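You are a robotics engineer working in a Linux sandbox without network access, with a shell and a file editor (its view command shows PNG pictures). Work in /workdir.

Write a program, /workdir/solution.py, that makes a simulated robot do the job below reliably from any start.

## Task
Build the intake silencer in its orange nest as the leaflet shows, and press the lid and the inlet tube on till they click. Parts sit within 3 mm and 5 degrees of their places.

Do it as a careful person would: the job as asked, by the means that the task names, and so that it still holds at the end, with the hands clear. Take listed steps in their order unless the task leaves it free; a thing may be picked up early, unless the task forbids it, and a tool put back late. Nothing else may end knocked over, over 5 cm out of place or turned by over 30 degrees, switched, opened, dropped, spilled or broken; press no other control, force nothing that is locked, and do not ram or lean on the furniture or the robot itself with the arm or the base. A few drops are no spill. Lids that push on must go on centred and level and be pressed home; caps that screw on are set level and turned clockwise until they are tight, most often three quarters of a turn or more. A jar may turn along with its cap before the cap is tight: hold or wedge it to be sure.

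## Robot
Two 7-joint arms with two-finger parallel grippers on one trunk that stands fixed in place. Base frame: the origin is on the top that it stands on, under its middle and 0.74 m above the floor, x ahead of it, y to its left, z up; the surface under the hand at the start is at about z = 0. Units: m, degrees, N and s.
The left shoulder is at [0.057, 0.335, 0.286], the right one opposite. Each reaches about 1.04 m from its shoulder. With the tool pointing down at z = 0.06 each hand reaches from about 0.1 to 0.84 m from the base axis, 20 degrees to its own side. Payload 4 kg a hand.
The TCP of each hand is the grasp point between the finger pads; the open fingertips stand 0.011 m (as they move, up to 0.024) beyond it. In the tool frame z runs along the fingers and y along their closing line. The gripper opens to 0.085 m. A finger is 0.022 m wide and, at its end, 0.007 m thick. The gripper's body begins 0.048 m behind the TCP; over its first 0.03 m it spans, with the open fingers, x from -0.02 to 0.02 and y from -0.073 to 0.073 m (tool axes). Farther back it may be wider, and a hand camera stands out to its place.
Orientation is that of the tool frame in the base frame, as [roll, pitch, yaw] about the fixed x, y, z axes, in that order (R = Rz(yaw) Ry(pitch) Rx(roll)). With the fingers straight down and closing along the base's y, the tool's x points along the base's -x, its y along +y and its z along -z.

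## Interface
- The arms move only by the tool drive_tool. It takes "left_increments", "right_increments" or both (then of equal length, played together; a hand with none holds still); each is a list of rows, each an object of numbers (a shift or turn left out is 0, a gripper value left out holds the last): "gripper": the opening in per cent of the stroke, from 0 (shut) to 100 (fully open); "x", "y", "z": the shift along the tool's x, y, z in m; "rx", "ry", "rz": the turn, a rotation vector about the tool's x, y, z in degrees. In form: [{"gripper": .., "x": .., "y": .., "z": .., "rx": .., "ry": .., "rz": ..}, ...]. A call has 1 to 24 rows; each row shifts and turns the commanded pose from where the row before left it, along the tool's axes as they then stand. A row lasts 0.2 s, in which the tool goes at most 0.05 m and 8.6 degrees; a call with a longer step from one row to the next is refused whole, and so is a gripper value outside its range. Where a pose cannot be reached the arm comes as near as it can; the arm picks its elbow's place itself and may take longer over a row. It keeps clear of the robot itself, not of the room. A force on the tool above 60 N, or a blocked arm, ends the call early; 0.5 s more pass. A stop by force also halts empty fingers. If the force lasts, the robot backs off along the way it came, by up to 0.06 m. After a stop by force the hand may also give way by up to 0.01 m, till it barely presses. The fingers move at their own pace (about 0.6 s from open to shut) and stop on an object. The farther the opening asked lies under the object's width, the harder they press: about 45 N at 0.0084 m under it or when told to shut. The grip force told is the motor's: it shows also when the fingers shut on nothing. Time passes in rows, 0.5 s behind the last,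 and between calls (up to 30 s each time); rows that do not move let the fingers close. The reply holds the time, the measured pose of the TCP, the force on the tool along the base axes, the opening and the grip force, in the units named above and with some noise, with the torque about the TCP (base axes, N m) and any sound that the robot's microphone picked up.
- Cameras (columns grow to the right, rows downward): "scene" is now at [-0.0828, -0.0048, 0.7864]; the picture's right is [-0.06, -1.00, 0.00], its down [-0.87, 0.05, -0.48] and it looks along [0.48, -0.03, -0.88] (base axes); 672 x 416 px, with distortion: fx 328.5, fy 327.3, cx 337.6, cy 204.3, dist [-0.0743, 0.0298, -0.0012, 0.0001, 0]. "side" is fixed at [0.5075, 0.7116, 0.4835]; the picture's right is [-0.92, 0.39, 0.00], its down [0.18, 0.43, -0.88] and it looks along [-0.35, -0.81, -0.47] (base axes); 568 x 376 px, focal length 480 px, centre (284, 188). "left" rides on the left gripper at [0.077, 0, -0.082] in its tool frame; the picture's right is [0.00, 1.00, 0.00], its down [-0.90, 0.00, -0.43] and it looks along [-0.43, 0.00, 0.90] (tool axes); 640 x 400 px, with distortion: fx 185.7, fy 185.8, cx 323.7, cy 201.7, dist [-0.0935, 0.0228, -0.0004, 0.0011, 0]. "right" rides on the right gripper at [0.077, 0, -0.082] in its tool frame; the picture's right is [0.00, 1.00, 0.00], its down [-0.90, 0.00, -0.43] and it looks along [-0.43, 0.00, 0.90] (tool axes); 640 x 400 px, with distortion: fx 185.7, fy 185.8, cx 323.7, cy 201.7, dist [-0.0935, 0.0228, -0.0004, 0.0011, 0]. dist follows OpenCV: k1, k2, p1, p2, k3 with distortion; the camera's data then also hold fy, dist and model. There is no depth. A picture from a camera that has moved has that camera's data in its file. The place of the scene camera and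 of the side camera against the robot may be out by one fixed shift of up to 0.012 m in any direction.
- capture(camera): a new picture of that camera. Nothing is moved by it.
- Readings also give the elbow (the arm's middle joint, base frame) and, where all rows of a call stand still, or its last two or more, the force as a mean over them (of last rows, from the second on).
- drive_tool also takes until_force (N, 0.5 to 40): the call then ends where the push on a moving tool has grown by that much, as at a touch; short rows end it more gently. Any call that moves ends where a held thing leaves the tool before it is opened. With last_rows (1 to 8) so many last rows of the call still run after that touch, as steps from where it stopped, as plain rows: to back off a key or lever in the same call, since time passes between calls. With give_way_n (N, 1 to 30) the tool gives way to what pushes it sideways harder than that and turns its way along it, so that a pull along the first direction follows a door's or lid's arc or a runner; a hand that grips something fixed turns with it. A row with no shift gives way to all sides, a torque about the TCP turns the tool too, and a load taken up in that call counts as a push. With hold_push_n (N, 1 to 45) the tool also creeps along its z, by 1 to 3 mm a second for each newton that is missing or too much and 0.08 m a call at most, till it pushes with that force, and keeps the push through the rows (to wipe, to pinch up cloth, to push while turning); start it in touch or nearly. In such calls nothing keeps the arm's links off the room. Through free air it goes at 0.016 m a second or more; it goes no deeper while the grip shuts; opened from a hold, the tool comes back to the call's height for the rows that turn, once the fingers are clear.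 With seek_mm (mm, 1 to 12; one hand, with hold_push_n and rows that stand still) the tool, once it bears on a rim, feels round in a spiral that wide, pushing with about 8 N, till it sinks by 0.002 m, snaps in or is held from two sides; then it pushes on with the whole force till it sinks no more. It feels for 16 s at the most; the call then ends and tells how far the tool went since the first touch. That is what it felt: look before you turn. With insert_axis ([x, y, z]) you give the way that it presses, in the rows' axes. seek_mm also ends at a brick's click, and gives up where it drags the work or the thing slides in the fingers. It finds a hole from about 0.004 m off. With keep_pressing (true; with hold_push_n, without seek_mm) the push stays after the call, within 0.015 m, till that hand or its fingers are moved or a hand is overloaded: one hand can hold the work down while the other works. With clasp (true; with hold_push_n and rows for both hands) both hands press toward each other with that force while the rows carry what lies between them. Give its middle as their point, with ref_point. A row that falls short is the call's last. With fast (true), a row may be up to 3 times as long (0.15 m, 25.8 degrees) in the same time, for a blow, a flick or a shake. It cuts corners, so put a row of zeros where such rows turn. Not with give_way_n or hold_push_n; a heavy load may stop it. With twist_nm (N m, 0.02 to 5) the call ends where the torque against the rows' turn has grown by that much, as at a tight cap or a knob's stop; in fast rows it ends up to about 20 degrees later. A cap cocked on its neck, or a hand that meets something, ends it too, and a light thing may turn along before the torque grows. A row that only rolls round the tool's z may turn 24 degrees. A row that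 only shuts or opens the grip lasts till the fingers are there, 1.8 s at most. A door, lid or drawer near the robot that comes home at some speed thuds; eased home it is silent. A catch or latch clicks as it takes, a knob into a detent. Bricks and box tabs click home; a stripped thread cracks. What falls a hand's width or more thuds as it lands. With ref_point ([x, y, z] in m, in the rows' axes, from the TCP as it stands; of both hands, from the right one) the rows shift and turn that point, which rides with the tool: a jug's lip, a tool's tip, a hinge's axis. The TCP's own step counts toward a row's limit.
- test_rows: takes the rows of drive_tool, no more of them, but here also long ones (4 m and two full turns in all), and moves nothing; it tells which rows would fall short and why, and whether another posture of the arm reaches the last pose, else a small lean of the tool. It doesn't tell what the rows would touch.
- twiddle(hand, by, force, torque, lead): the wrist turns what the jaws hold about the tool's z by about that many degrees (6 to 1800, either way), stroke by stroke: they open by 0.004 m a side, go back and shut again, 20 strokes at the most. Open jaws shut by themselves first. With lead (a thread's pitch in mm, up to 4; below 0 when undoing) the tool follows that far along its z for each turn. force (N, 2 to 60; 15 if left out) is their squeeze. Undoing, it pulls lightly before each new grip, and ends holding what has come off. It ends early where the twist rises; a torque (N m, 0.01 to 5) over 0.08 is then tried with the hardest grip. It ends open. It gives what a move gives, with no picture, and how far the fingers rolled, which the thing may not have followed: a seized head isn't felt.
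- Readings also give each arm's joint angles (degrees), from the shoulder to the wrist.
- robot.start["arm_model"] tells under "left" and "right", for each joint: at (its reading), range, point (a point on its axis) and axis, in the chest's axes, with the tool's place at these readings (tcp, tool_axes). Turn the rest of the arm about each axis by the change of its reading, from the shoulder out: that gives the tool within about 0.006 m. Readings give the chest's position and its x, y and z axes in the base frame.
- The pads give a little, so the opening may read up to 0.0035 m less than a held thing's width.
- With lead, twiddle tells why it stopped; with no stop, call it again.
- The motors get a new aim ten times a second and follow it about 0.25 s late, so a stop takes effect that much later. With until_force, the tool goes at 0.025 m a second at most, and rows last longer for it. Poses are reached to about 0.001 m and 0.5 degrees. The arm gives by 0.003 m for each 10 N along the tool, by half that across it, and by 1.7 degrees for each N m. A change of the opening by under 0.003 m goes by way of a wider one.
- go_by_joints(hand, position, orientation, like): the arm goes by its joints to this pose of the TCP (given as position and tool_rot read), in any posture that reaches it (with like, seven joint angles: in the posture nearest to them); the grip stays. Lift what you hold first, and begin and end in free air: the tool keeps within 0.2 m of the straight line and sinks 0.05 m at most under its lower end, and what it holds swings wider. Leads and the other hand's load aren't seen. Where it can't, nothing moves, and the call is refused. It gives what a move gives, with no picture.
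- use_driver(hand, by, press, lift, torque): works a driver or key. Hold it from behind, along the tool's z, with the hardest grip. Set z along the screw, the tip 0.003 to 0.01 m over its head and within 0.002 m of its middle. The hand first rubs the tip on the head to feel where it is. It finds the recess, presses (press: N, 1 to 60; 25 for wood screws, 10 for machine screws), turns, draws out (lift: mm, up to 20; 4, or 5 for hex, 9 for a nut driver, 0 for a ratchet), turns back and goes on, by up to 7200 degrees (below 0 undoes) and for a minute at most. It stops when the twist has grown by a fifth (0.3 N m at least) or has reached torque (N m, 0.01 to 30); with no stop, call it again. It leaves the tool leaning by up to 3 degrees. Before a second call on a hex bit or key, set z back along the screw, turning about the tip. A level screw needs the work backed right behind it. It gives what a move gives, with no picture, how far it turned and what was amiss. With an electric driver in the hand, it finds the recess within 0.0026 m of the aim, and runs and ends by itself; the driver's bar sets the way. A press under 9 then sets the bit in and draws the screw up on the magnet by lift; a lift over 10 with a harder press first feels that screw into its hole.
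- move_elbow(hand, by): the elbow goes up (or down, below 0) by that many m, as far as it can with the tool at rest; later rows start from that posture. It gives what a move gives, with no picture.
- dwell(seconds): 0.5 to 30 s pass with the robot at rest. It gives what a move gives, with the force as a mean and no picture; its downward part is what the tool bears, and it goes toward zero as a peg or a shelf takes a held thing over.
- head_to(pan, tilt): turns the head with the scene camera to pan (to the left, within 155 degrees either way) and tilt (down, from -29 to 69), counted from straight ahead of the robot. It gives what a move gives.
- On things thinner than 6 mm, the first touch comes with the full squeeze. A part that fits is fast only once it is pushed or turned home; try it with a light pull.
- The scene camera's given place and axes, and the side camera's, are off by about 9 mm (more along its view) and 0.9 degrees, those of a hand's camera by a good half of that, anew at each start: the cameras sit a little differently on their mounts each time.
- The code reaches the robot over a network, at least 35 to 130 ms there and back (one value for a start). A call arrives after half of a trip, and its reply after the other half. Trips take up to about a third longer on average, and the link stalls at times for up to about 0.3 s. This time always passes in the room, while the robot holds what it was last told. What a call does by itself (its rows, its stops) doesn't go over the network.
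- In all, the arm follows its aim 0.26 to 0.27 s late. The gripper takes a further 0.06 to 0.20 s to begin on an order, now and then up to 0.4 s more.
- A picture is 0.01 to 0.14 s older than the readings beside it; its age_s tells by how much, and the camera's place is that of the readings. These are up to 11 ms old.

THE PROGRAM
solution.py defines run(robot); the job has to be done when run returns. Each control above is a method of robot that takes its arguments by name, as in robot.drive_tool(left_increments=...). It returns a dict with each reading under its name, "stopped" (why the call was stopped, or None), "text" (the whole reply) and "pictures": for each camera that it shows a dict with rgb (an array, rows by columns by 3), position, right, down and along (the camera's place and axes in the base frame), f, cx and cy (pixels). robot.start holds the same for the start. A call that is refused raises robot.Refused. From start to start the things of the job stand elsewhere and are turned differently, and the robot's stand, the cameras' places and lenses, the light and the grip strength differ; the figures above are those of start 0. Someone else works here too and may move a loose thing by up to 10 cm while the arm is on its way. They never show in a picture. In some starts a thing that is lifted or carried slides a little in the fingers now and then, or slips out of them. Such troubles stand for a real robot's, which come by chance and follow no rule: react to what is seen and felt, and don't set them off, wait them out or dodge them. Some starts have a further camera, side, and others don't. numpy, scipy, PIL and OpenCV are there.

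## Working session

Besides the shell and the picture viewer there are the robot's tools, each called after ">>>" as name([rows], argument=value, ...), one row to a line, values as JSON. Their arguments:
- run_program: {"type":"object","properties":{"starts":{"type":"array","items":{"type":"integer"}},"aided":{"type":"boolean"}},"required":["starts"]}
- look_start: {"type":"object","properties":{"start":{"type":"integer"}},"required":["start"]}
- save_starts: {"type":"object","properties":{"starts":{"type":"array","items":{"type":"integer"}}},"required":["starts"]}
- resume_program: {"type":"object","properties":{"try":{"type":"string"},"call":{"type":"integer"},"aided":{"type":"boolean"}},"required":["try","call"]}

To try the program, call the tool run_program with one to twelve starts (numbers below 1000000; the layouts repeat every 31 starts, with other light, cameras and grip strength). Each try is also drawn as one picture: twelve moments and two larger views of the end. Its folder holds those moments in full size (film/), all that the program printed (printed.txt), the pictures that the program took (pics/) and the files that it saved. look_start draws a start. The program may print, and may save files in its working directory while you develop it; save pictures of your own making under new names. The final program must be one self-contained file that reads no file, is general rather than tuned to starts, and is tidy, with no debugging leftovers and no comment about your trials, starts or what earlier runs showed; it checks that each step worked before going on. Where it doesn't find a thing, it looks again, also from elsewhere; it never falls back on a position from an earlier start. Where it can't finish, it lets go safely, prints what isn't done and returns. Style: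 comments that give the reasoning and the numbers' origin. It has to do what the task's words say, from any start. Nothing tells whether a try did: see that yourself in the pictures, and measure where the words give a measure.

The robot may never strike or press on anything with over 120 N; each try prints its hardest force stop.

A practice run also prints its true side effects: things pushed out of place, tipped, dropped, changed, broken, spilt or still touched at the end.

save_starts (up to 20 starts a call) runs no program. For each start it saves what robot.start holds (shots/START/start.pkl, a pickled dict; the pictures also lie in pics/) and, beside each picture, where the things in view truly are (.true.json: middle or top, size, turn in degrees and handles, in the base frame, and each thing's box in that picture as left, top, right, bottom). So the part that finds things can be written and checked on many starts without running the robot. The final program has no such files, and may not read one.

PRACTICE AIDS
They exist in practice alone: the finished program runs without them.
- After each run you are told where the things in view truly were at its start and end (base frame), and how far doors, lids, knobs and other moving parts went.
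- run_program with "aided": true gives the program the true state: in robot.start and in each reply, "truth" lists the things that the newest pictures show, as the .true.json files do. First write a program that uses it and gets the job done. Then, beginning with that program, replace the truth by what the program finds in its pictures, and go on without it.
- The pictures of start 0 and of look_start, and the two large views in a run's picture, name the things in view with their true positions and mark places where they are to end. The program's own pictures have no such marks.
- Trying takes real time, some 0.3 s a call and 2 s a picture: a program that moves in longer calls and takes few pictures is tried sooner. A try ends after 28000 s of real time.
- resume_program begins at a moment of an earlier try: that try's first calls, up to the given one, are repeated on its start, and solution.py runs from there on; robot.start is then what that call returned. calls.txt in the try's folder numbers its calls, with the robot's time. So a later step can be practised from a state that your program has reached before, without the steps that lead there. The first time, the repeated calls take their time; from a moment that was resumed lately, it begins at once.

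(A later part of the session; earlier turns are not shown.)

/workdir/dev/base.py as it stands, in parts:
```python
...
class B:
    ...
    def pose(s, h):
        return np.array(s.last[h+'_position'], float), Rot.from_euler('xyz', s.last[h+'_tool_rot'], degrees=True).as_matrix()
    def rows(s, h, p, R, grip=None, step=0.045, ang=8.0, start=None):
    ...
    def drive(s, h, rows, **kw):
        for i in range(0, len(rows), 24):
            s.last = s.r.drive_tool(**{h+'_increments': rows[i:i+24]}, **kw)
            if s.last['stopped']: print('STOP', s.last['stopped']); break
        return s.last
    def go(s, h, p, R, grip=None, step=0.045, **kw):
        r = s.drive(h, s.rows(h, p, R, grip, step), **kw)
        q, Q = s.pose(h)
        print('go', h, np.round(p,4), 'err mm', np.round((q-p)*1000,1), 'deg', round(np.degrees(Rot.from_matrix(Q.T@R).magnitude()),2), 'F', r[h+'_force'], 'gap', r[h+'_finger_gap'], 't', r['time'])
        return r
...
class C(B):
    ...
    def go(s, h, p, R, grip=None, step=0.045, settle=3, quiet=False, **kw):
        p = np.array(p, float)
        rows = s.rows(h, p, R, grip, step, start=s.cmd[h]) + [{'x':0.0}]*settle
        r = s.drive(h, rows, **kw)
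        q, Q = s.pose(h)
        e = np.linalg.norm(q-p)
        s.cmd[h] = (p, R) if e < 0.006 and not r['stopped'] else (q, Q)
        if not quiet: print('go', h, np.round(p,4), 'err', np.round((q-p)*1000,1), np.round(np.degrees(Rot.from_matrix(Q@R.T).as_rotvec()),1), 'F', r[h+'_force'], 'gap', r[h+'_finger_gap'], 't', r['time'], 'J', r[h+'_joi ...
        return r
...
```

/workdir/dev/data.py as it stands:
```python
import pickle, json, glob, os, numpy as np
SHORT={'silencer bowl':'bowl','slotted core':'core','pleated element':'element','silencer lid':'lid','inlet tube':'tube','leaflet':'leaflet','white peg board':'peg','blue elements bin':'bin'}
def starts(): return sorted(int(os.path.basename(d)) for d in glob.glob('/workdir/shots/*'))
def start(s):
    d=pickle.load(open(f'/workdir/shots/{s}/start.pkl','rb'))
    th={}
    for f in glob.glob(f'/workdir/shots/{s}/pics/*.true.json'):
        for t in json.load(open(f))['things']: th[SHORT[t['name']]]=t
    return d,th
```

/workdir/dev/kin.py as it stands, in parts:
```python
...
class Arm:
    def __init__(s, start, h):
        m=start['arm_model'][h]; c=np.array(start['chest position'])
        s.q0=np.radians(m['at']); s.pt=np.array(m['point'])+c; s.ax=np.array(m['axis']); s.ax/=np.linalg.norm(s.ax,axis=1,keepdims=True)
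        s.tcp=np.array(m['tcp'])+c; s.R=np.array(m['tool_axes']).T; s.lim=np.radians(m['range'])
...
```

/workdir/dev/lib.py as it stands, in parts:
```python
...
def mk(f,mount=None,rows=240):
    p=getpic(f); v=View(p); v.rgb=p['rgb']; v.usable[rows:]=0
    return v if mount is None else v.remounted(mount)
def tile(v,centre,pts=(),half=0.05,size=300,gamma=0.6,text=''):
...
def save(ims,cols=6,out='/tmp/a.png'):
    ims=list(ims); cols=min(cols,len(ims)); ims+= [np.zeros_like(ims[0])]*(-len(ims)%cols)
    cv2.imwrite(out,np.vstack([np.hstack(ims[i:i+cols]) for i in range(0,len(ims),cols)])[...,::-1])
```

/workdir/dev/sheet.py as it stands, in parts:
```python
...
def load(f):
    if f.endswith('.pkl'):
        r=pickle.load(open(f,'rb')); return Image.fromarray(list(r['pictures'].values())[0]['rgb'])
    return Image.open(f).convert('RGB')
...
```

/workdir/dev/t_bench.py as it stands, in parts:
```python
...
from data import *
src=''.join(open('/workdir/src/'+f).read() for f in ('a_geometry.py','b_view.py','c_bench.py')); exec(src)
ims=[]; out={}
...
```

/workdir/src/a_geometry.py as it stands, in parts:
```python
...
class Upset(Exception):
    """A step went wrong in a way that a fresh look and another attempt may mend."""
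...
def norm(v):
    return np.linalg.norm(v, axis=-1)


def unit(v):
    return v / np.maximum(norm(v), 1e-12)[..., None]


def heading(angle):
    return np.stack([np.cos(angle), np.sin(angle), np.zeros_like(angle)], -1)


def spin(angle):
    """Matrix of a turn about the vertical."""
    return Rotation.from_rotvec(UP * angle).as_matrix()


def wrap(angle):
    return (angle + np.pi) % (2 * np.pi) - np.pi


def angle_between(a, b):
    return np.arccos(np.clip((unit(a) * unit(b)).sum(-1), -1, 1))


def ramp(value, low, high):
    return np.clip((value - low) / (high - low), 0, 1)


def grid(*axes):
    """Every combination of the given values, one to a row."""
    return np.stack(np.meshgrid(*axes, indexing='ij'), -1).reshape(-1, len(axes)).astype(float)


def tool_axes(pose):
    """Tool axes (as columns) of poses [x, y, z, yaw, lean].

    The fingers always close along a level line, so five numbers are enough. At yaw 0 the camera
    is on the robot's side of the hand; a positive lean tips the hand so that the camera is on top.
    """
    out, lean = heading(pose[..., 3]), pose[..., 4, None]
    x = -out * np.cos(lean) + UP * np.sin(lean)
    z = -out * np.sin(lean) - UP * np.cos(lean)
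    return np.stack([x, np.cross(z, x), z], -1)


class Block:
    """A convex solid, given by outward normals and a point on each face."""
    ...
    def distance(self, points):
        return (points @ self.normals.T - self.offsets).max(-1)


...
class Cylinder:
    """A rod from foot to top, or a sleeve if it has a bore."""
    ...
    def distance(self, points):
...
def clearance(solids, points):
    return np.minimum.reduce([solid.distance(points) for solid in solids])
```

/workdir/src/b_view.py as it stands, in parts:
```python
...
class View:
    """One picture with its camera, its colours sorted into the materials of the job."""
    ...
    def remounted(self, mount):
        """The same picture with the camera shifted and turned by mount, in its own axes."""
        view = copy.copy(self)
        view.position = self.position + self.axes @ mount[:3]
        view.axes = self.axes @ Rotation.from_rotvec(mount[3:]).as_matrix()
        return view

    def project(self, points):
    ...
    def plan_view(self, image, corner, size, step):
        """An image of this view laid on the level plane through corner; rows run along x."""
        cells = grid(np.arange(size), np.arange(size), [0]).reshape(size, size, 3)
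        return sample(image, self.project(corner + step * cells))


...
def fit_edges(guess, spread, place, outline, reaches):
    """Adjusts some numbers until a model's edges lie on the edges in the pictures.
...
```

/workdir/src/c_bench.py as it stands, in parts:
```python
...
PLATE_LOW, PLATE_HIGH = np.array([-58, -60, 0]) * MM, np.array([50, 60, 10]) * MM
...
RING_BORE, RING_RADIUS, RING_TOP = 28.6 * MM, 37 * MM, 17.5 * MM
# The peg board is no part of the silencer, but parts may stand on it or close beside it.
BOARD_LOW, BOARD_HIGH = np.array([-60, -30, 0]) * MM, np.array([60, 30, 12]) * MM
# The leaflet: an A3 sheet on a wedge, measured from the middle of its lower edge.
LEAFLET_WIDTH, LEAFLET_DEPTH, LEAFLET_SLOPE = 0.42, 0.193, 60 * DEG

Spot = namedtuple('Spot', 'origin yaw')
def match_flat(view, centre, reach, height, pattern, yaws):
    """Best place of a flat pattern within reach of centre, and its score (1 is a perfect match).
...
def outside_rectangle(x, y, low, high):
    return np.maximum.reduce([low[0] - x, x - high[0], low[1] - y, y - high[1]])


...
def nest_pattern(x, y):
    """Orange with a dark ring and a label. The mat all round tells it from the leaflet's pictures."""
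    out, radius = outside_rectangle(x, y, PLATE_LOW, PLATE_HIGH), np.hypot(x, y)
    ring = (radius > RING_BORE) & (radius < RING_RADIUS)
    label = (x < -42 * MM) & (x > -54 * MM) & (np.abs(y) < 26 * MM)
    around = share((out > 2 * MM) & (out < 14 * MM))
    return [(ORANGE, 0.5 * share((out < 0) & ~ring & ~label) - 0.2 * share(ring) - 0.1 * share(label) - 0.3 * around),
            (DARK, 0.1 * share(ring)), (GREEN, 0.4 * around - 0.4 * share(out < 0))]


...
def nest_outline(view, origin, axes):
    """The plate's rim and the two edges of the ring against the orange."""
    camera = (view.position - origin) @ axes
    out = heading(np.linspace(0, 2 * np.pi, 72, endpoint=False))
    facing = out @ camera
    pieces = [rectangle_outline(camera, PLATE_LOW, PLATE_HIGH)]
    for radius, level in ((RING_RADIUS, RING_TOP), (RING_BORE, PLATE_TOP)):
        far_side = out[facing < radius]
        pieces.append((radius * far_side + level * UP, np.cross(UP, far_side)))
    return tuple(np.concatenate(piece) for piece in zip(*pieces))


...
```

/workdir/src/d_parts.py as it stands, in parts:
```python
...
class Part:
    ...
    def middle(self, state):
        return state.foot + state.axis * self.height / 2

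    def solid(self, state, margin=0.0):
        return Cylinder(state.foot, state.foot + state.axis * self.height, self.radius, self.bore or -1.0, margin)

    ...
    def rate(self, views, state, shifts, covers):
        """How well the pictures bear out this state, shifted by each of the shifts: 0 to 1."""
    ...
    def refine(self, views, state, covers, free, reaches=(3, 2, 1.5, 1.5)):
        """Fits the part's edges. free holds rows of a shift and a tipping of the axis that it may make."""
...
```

View /tmp/a.png

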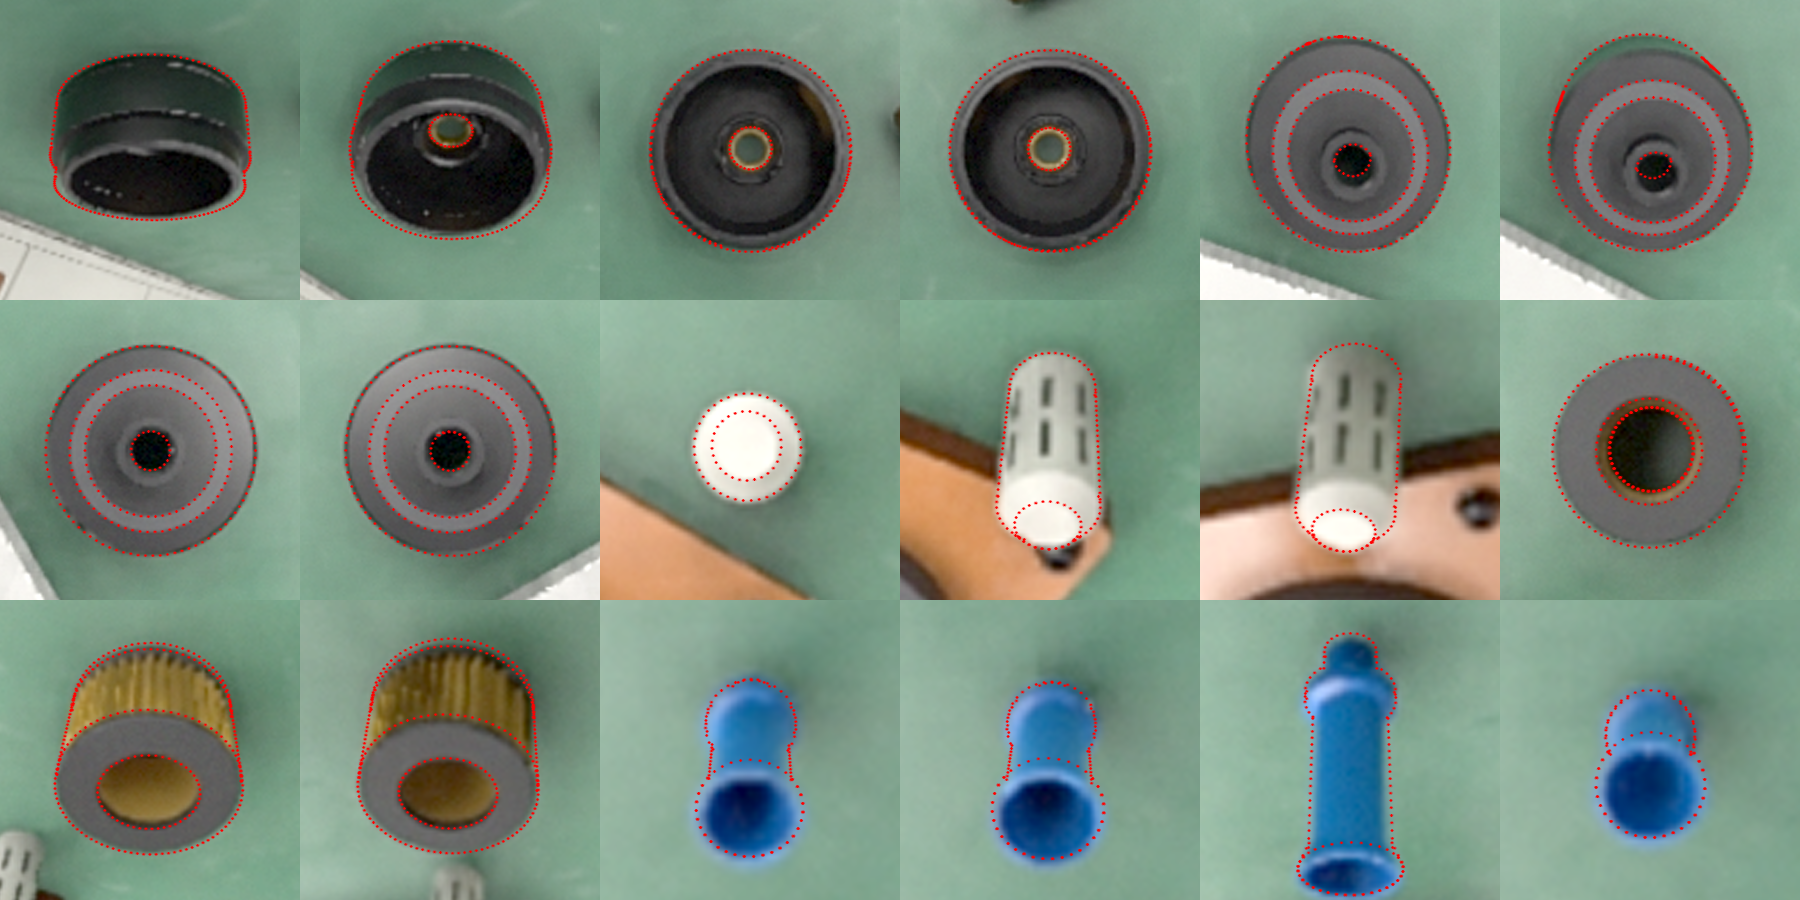

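```bash
cd /workdir/src; cat > e_world.py <<'E'
# --------------------------------------------------------------------------- what stands where

# The robot's own mast: its foot, the plate on top of that, and the pole that leans back to the head.
MAST = [Cylinder([0, 0, 0], [0, 0, 0.095], 0.05, margin=5 * MM),
        box(np.zeros(3), 0.0, [-0.11, -0.025, 0.09], [0.087, 0.025, 0.118], margin=5 * MM),
        Cylinder([0, 0, 0.11], [-0.13, 0, 0.8], 0.02, margin=10 * MM)]
TABLE = Block([UP], [np.zeros(3)])

Find = namedtuple('Find', 'score part state')


class Bench:
    """The latest knowledge of the nest, the parts and whatever is in the way."""

    def __init__(self, nest, leaflet, mat):
        self.nest, self.leaflet, self.mat = nest, leaflet, mat
        self.board = None
        self.states = {}
        self.seated = []

    def home(self, part):
        return State(self.nest.origin + part.seat * UP, UP)

    def furniture(self):
        """Leaflet, wall and mast. The margins cover the head camera's error of a centimetre or two."""
        back, side = heading(self.leaflet.yaw), heading(self.leaflet.yaw + np.pi / 2)
        sheet = -back * np.sin(LEAFLET_SLOPE) + UP * np.cos(LEAFLET_SLOPE)
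        faces = [0 * back, side * LEAFLET_WIDTH / 2, -side * LEAFLET_WIDTH / 2, back * LEAFLET_DEPTH, UP * LEAFLET_TOP]
        toward = heading(self.nest.yaw)
        return MAST + [Block([sheet, side, -side, back, UP], self.leaflet.origin + faces, margin=15 * MM),
                       Block([-toward], [toward * (self.mat @ toward).max()])]

    def ring(self):
        return Cylinder(self.nest.origin, self.nest.origin + RING_TOP * UP, RING_RADIUS, RING_BORE)

    def things(self, skip=None):
        """The nest, the peg board with its boss, and the parts."""
        solids = [box(*self.nest, PLATE_LOW, PLATE_HIGH), self.ring()]
        for screw in self.nest.origin + SCREWS @ spin(self.nest.yaw).T:
            solids.append(Cylinder(screw, screw + SCREW_TOP * UP, SCREW_RADIUS))
        if self.board:
            solids += [box(*self.board, BOARD_LOW, BOARD_HIGH, margin=0.5 * MM), box(*self.board, BOSS_LOW, BOSS_HIGH)]
        return solids + [part.solid(state) for part, state in self.states.items() if part is not skip]

    def covers(self, part, near):
        """Whatever may hide some of a part that is at this point."""
        return [self.ring()] * int(norm(near - self.nest.origin) < 0.09) + [
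            other.solid(state) for other, state in self.states.items()
            if other is not part and norm(other.middle(state) - near) < 0.09
            and (other in self.seated or norm((other.middle(state) - near)[:2]) > 0.7 * (part.radius + other.radius))]

    def floor(self, point):
        """Height of the surface under a point."""
        for spot, low, high in ((self.nest, PLATE_LOW, PLATE_HIGH), (self.board, BOARD_LOW, BOARD_HIGH)):
            if spot and outside_rectangle(*((point - spot.origin) @ spin(spot.yaw))[:2], low, high) < 0:
                return high[2]
        return 0.0

    def on_mat(self, points):
        """How far inside the mat's edge these points lie."""
        sides = unit(np.roll(self.mat, -1, 0) - self.mat)
        return -Block(np.cross(sides, UP), self.mat).distance(points)

    def resting(self, part, point, axis):
        """The state of a part that stands or lies with its middle over a point."""
        height = part.height / 2 if abs(axis[2]) > 0.5 else part.radius
        return State(np.r_[point[:2], self.floor(point) + height] - axis * part.height / 2, axis)

    def blobs(self, part, views, centre, reach):
        """Up to four places within reach that have the part's colour and about its size."""
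        step = 2 * MM
        size = 2 * int(reach / step) + 61
        corner = np.r_[centre[:2] - step * (size // 2), 0.45 * part.height]
        colours = [colour for colour in part.colours if colour != ORANGE]
        seen = sum(view.plan_view(view.usable, corner, size, step) for view in views)
        plan = sum(view.plan_view(view.materials[colours].max(0) * view.usable, corner, size, step) for view in views)
        plan /= np.maximum(seen, 1)
        width = 0.6 * part.radius / step
        response = cv2.GaussianBlur(plan, (0, 0), width) - cv2.GaussianBlur(plan, (0, 0), 2.5 * width)
        peaks = np.argwhere((response > 0.1) & (response == cv2.dilate(response, np.ones((11, 11)))))
        peaks = peaks[np.argsort(-response[tuple(peaks.T)])]
        points = corner + step * np.c_[peaks, np.zeros(len(peaks))]
        points = points[(norm((points - centre)[:, :2]) < reach) & (self.on_mat(points) > 0)]
        return points[np.any([self.open_to(view.position, points) for view in views], 0)][:4]

    def open_to(self, cameras, points):
        """Whether no furniture stands between camera and point."""
        along = points + np.linspace(0, 0.9, 30)[:, None, None] * (cameras - points)
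        return clearance(self.furniture(), along).min(0) > -8 * MM

    def match(self, part, views, point, axes):
        """The best two of these resting poses about a point, by their score alone."""
        shifts = grid(*[np.arange(-12, 12.1, 2) * MM] * 2, [0])
        covers, finds = self.covers(part, point), []
        for axis in axes:
            state = self.resting(part, point, axis)
            scores = part.rate(views, state, shifts, covers)
            best = part.middle(state) + shifts[scores.argmax()]
            finds.append(Find(scores.max(), part, self.resting(part, best, axis)))
        return sorted(finds, key=lambda find: -find.score)[:2]

    def measure(self, part, views, state):
        """Fits a part in all five freedoms; one that stands on a known surface is then set square on it."""
        covers = self.covers(part, part.middle(state))
        state, fit = part.refine(views, state, covers, np.diag([5 * MM] * 3 + [10 * DEG] * 3))
        square = self.resting(part, part.middle(state), UP * np.sign(state.axis[2]))
        if angle_between(state.axis, square.axis) < 6 * DEG and abs(square.foot[2] - state.foot[2]) < 2.5 * MM:
            state, fit = part.refine(views, square, covers, SLIDING, (2, 1.5))
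        return Find(np.sqrt(fit * part.rate(views, state, np.zeros((1, 3)), covers)[0]), part, state)

    def identify(self, views, centre, reach, close):
        """The loose parts within reach. Close views are measured; a distant one only says about where."""
        finds = []
        for part in PARTS:
            for point in self.blobs(part, views, centre, reach) if part not in self.seated else ():
                rough = self.match(part, views, point, [UP])
                if rough[0].score < 0.7:
                    rough = self.match(part, views, point, RESTING if close else RESTING[::3])
                finds += [self.measure(part, views, find.state) if close else find for find in rough if find.score > 0.1]
        chosen = {}
        for find in sorted(finds, key=lambda find: -find.score):
            apart = all(norm(find.part.middle(find.state) - other.part.middle(other.state))
                        > 0.7 * (find.part.radius + other.part.radius) for other in chosen.values())
            if find.part not in chosen and apart:
                chosen[find.part] = find
        return chosen

    def find_board(self, views, centre, reach):
        """Places the peg board, if the first of these views shows it within reach."""
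        spot, score = match_flat(views[0], centre, reach, BOARD_HIGH[2], board_pattern, DEG * np.arange(0, 180, 6))
        if score > 0.55 and self.open_to(views[0].position, spot.origin[None] + BOARD_HIGH[2] * UP)[0]:
            x, _ = fit_edges([*spot.origin[:2], spot.yaw], np.array([5 * MM, 5 * MM, 5 * DEG]),
                             lambda x: (views, np.r_[x[:2], 0], spin(x[2])), board_outline, (3, 2, 1.5))
            self.board = Spot(np.r_[x[:2], 0], x[2])

    def free_spots(self, part, near):
        """Open places on the mat round the nest for setting a part down, the handiest first."""
        ring = grid(np.arange(0.13, 0.26, 0.03), DEG * np.arange(0, 360, 15))
        spots = self.nest.origin + ring[:, :1] * heading(ring[:, 1])
        room = np.minimum(clearance(self.things(part) + self.furniture(), spots + 5 * MM * UP), self.on_mat(spots))
        cost = norm(spots - near) + ring[:, 0] - 6 * np.minimum(room, 0.1)
        return spots[np.argsort(cost)[room[np.argsort(cost)] > part.radius + 0.025]]


SLIDING = np.eye(6)[:2] * 3 * MM  # the freedoms of a part that can only have slid on its surface
RESTING = [UP, *heading(DEG * np.arange(0, 360, 15)), -UP]  # standing, lying in any direction, upside down


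E
cat > f_arm.py <<'E'
# ------------------------------------------------------------------------------------ the arms

FULL_GAP = 0.085
PAD_HALF_WIDTH = 11 * MM
WRIST_TO_TCP = 0.31
RISE, CROSS, DROP = 3, 20, 4  # poses in the three legs of a path

Route = namedtuple('Route', 'path joints goal')


def tip_reach(gap):
    """How far the fingertips stand beyond the TCP: they swing on 57 mm links, from 11 mm open to 24 shut."""
    return np.sqrt(0.0571 ** 2 - (0.0376 - (FULL_GAP - gap) / 2) ** 2) - 0.032


def finger_points(gap):
    """Points on the faces of one finger (+y), from the tip to the knuckle, in tool axes."""
    stations = [(0, 11, 7), (12, 11, 9), (25, 11, 11), (37, 14, 19), (48, 20, 31)]  # back from the tip, half width, thickness
    return np.array([[side * half * MM, gap / 2 + layer * thick * MM, tip_reach(gap) - back * MM]
                     for back, half, thick in stations for layer in (0, 1) for side in (-1, 0, 1)])


def hand_shape(gaps):
    """Spheres (middles in tool axes, radii) that fill the hand at each of these openings."""
    half = np.concatenate([finger_points(gap) for gap in gaps] + [grid([-0.02, 0.02], [0.05, 0.073], [-0.05, -0.08])])
    body = np.array([[0, 0, -0.1, 0.04], [0, 0, -0.14, 0.045], [0, 0, -0.19, 0.048], [0, 0, -0.25, 0.048],
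                     [0.083, 0, -0.095, 0.032], [0.06, 0, -0.13, 0.03], [0.06, 0, -0.18, 0.035]])  # wrist, camera, brackets
    return np.r_[half, half * [1, -1, 1], body[:, :3]], np.r_[np.zeros(2 * len(half)), body[:, 3]]


class Arm:
    """One arm: its readings, a model that predicts its moves, and the calls that make them."""

    def __init__(self, job, name):
        self.job, self.name = job, name
        start = job.robot.start
        model, chest = start['arm_model'][name], np.array(start['chest position'])
        self.zero, self.limits = np.radians(model['at']), np.radians(model['range'])
        self.points, self.directions = model['point'] + chest, unit(np.array(model['axis'], float))
        self.tcp, self.tcp_axes = model['tcp'] + chest, np.array(model['tool_axes']).T
        self.shoulder = self.points[1]
        self.column = Cylinder(self.points[0] * [1, 1, 0], np.r_[self.points[0, :2], self.shoulder[2] + 0.05], 0.055)
        self.camera = (start['pictures'][name]['position'] - self.position) @ self.axes
        self.mount = None  # the camera's mounting error, once it is known

    # Readings.

    def read(self, what):
        return np.array(self.job.reading[f'{self.name}_{what}'], float)

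    @property
    def position(self):
        return self.read('position')

    @property
    def axes(self):
        return Rotation.from_euler('xyz', self.read('tool_rot'), degrees=True).as_matrix()

    @property
    def pose(self):
        x, y, z = self.axes.T
        return np.r_[self.position, np.arctan2(-y[0], y[1]), np.arctan2(x[2], -z[2])]

    @property
    def joints(self):
        return np.radians(self.read('joint angles'))

    @property
    def gap(self):
        return float(np.clip(self.read('finger_gap'), 0, FULL_GAP))

    # The model.

    def forward(self, joints):
        """TCP, tool axes, and a point and the direction of each joint's axis, for rows of joint angles."""
        turn, shift = np.tile(np.eye(3), (len(joints), 1, 1)), np.zeros((len(joints), 3))
        points, directions = [], []
        for point, direction, angle in zip(self.points, self.directions, (joints - self.zero).T):
            points.append(turn @ point + shift)
            directions.append(turn @ direction)
            turn = turn @ Rotation.from_rotvec(angle[:, None] * direction).as_matrix()
            shift = points[-1] - turn @ point
        return turn @ self.tcp + shift, turn @ self.tcp_axes, np.stack(points, 1), np.stack(directions, 1)

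    def follow(self, joints, poses):
        """Goes to nearby poses with the least joint motion, as the controller does."""
        wanted = tool_axes(poses)
        for _ in range(2):
            tcp, axes, points, directions = self.forward(joints)
            error = np.c_[poses[:, :3] - tcp, 0.5 * np.cross(axes, wanted, axis=1).sum(2)]
            slopes = np.concatenate([np.cross(directions, tcp[:, None] - points), directions], 2)
            pull = np.linalg.solve(slopes.transpose(0, 2, 1) @ slopes + 1e-5 * np.eye(6), error[..., None])
            joints = joints + (slopes @ pull)[..., 0]
        return joints, points, norm(error[:, :3])

    def solids(self):
        """This arm as an obstacle for the other."""
        tcp, _, points, _ = self.forward(self.joints[None])
        shoulder, elbow, wrist = points[0, [1, 3, 5]]
        return [self.column, Cylinder(shoulder, elbow, 0.05, margin=0.02), Cylinder(elbow, wrist, 0.05, margin=0.02),
                Cylinder(wrist, tcp[0], 0.09, margin=0.025)]

    def room(self, poses, shape, solids):
        """Least distance between the solids and the hand at each pose."""
        middles, radii = shape
        points = poses[..., None, :3] + middles @ np.swapaxes(tool_axes(poses), -1, -2)
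        return (clearance(solids, points) - radii).min(-1)

    def routes(self, goals, costs, gaps, solids, drop=0.0, load=None, start=None, batches=10):
        """Yields paths that the model can play through to one of the goals, the cheapest first.

        A path rises straight up, crosses over, and comes straight down by at least drop. gaps are the
        openings that the fingers will have, load is the shape of a held part, and start is a route
        to carry on from.
        """
        pose, joints = (start.path[-1], start.joints) if start else (self.pose, self.joints)
        large = self.job.bench.furniture() + self.job.other(self).solids() + [self.column]
        shape, everything = hand_shape(gaps), [TABLE] + solids + large

        # The elbow's limits keep the wrist between 0.26 and 0.72 m from the shoulder.
        stretch = norm(goals[:, :3] - WRIST_TO_TCP * tool_axes(goals)[..., 2] - self.shoulder)
        index = np.flatnonzero((stretch > 0.26) & (stretch < 0.72))
        costs = costs + 2 * ramp(stretch, 0.3, 0.26) + 2 * ramp(stretch, 0.68, 0.72)
        index = index[np.argsort(costs[index])][:600]
        index = index[self.room(goals[index], shape, everything) > 0.5 * MM]
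        costs[index] += ramp(self.room(goals[index], shape, large), 0.04, 0)

        # A yaw can be reached turning either way; the last joint, which does most of that, ends at 175 degrees.
        index, laps, lift, bow = grid(index, [-1, 0, 1], [0, 0.025, 0.06, 0.12, 0.22], [0, 0.1, -0.1, 0.2, -0.2]).T
        index = index.astype(int)
        ends = goals[index]
        turn = wrap(ends[:, 3] - pose[3]) + 2 * np.pi * laps
        ends[:, 3] = pose[3] + turn
        here, there = (pose[:3] - self.shoulder), (ends[:, :3] - self.shoulder).T
        roll = joints[6] - turn + wrap(np.arctan2(there[1], there[0]) - np.arctan2(here[1], here[0]))
        order = np.argsort(costs[index] + 0.15 * np.abs(turn) + 0.12 * roll ** 2 + 0.3 * np.abs(ends[:, 4] - pose[4])
                           + 2 * norm(ends[:, :3] - pose[:3]) + 3 * lift + 3 * np.abs(bow))
        order = order[np.abs(roll[order]) < 165 * DEG]

        served = set()
        for batch in np.split(order, 40 * np.arange(1, batches + 1) ** 2)[:batches]:
            batch = batch[::max(1, len(batch) // 60) | 1]  # later batches range wider and sample thinner
            paths = lay_paths(pose, ends[batch], lift[batch], drop, bow[batch])
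            fine = self.clear(paths, shape, load, everything) if len(batch) else []
            if np.any(fine):
                for path, goal, end, good in zip(paths[fine], index[batch][fine], *self.play(joints, paths[fine], large)):
                    if good and goal not in served:
                        served.add(goal)
                        yield Route(path, end, goal)

    def clear(self, paths, shape, load, solids):
        """Whether the hand stays free: by 12 mm while crossing, and no worse than at the start while rising."""
        room = self.room(paths, shape, solids)
        fine = (room[:, :RISE].min(1) > np.minimum(room[:, 0], 0) - MM) & (room[:, RISE + CROSS:].min(1) > 0)
        fine &= room[:, RISE:RISE + CROSS].min(1) > 12 * MM
        if load:
            fine &= self.room(paths[:, RISE:RISE + CROSS], load, solids).min(1) > 6 * MM
        return fine

    def play(self, start, paths, solids):
        """The joints at the end of each path, and whether the arm gets there freely and with margin."""
        joints, good = np.tile(start, (len(paths), 1)), np.ones(len(paths), bool)
        low = np.minimum(self.limits[:, 0] + 5 * DEG, start - 0.5 * DEG)
        high = np.maximum(self.limits[:, 1] - 5 * DEG, start + 0.5 * DEG)
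        shares, least = np.linspace(0, 1, 5)[:, None, None], None
        for poses in paths.transpose(1, 0, 2):
            before = joints
            joints, points, error = self.follow(joints, poses)
            shoulder, elbow, wrist = points[:, 1], points[:, 3], points[:, 5]
            links = np.r_[elbow + 0.5 * shares * (shoulder - elbow), elbow + shares * (wrist - elbow)]
            room = clearance(solids, links).min(0) - 0.05  # the links are 0.1 m thick
            least = np.minimum(room - 5 * MM, 0) if least is None else least
            good &= (room > least) & (error < 0.02) & ((joints > low) & (joints < high)).all(1)
            good &= np.abs(joints - before).max(1) < 25 * DEG  # more means a singular posture is near
        return joints, good

    # Moves.

    def rows(self, poses, gap=None):
        """The rows that lead from the measured pose through these poses."""
        position, axes, rows = self.position, self.axes, []
        for pose in poses:
            turned = tool_axes(pose)
            step = np.r_[(pose[:3] - position) @ axes, Rotation.from_matrix(axes.T @ turned).as_rotvec(degrees=True)]
            rows.append(dict(zip(('x', 'y', 'z', 'rx', 'ry', 'rz'), step.tolist())))
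            if gap is not None:
                rows[-1]['gripper'] = 100 * min(gap / FULL_GAP, 1.0)
            position, axes = pose[:3], turned
        return rows

    def drive(self, rows, **options):
        """Plays rows; says whether they ended at a touch that was asked for, and raises at any other stop."""
        for first in range(0, len(rows), 24):
            stop = self.job.call('drive_tool', **{f'{self.name}_increments': rows[first:first + 24]}, **options)
            if stop and 'left the tool' in stop or stop and not options:
                raise Upset(stop)
            if stop:
                return True
        return False

    def allowed(self, *routes):
        """Asks the controller, which knows the robot's own body better than the model does."""
        keys = [RISE - 1, *range(RISE + 1, RISE + CROSS, 2), -1]
        rows = self.rows(np.concatenate([route.path[keys] for route in routes]))
        return 'fall short' not in self.job.robot.test_rows(**{f'{self.name}_increments': rows})['text']

    def travel(self, path, gap=None, step=0.04):
        """Follows a path leg by leg, easing in and out so that the arm's lag cuts no corner."""
        poses = []
        for leg in (path[:RISE], path[RISE - 1:RISE + CROSS], path[RISE + CROSS - 1:]):
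            change = np.diff(leg, axis=0)
            effort = np.r_[0, np.cumsum(np.maximum(norm(change[:, :3]) / step, norm(change[:, 3:]) / (7.5 * DEG)))]
            if effort[-1] > 0.02:
                count = int(effort[-1]) + 3
                pace = np.minimum(np.minimum(np.arange(count), np.arange(count)[::-1]) + 0.6, 1.6) / 1.6
                along = np.cumsum(pace) / pace.sum() * effort[-1]
                poses += list(np.stack([np.interp(along, effort, column) for column in leg.T], 1))
        self.drive(self.rows(poses + [path[-1]] * 2, gap))
        if norm(self.position - path[-1, :3]) > 0.012 or angle_between(self.axes[:, 2], tool_axes(path[-1])[:, 2]) > 4 * DEG:
            raise Upset(f'the {self.name} arm fell short')

    def settle(self, pose):
        """A long move ends a millimetre or two off; short ones take that out."""
        for _ in range(3):
            turn = Rotation.from_matrix(self.axes.T @ tool_axes(pose)).magnitude()
            if norm(self.position - pose[:3]) < 0.35 * MM and turn < 0.35 * DEG:
                return
            count = int(max(norm(self.position - pose[:3]) / 0.015, turn / (4 * DEG))) + 1
            start = np.r_[self.position, pose[3] + wrap(self.pose[3] - pose[3]), self.pose[4]]
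            self.drive(self.rows([*np.linspace(start, pose, count + 1)[1:], pose, pose]))

    def shift(self, change, step, still=1, **options):
        """Moves straight by change, in rows of at most step."""
        count = int(np.ceil(norm(change) / step + 1e-9))
        row = dict(zip('xyz', (change @ self.axes / count).tolist()))
        return self.drive([row] * count + [{'x': 0.0}] * still, **options)

    def open_to(self, gap):
        self.drive([{'gripper': 100 * min(gap / FULL_GAP, 1.0)}])

    def picture(self):
        """A picture of this hand's camera, with the fingers marked as not usable."""
        view = View(self.job.robot.capture(camera=self.name)['pictures'][self.name])
        view = view if self.mount is None else view.remounted(self.mount)
        finger = np.r_[finger_points(self.gap), grid([-0.02, 0.02], [0.0, 0.073], [-0.07])]
        for piece, side in itertools.product((finger[:18], finger[12:30], finger[24:]), (1, -1)):
            pixels = view.project(self.position + (piece * [1, side, 1]) @ self.axes.T)
            cv2.fillConvexPoly(view.usable, cv2.convexHull(np.round(pixels).astype(np.int32)), 0)
        view.usable = cv2.erode(view.usable, np.ones((15, 15) if self.mount is None else (5, 5)))
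        return view


def lay_paths(start, goals, lift, drop, bow):
    """Paths from one pose to many: up by lift, over (bowed sideways by bow), and down by drop or more."""
    first, last = np.tile(start, (len(goals), 1)), goals.copy()
    first[:, 2] += lift
    last[:, 2] = np.where(lift > 0.03, np.maximum(last[:, 2] + drop, first[:, 2]), last[:, 2] + drop)
    cross = np.linspace(first, last, CROSS + 1, axis=1)[:, 1:]
    along = np.linspace(0, 1, CROSS + 1)[1:, None]
    cross[..., :3] += 4 * along * (1 - along) * (bow[:, None] * unit(np.cross(UP, (last - first)[:, :3])))[:, None]
    return np.concatenate([np.linspace(np.tile(start, (len(goals), 1)), first, RISE, axis=1), cross,
                           np.linspace(last, goals, DROP + 1, axis=1)[:, 1:]], 1)


E
python3 - <<'E'
s=open('c_bench.py').read()
s=s.replace("""# The peg board is no part""","""SCREWS, SCREW_RADIUS, SCREW_TOP = grid([-48, 40], [-50, 50], [0]) * MM, 5 * MM, 15 * MM
# The peg board is no part""")
s=s.replace("""# The leaflet: an A3""","""BOSS_LOW, BOSS_HIGH = np.array([-42, -12, 0]) * MM, np.array([42, 12, 17]) * MM  # at either end
# The leaflet: an A3""")
s=s.replace("LEAFLET_WIDTH, LEAFLET_DEPTH, LEAFLET_SLOPE = 0.42, 0.193, 60 * DEG","LEAFLET_WIDTH, LEAFLET_DEPTH, LEAFLET_TOP, LEAFLET_SLOPE = 0.42, 0.193, 0.265, 60 * DEG")
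open('c_bench.py','w').write(s)
E
cat > /tmp/t2.py <<'E'
import sys; sys.path.insert(0,'/workdir/dev')
from lib import *
M=pickle.load(open('/tmp/M.pkl','rb'))
v=mk('/workdir/runs/005_start0/c003_right_nest.pkl',M['right']); v2=mk('/workdir/runs/005_start0/c014_right_lid.pkl',M['right'])
def pv(v,c,z): 
    im=v.plan_view(v.rgb,np.array([c[0]-.075,c[1]-.075,z]),600,0.00025).copy()
    for k in range(0,601,40): cv2.line(im,(k,0),(k,8),(255,255,0)); cv2.line(im,(0,k),(8,k),(255,255,0))
    cv2.drawMarker(im,(300,300),(255,0,0)); return im
save([pv(v,(.2698,.0501),.014),pv(v2,(.32,-.14),.017)],2)
E
python3 /tmp/t2.py
```

```text
(no output)
```

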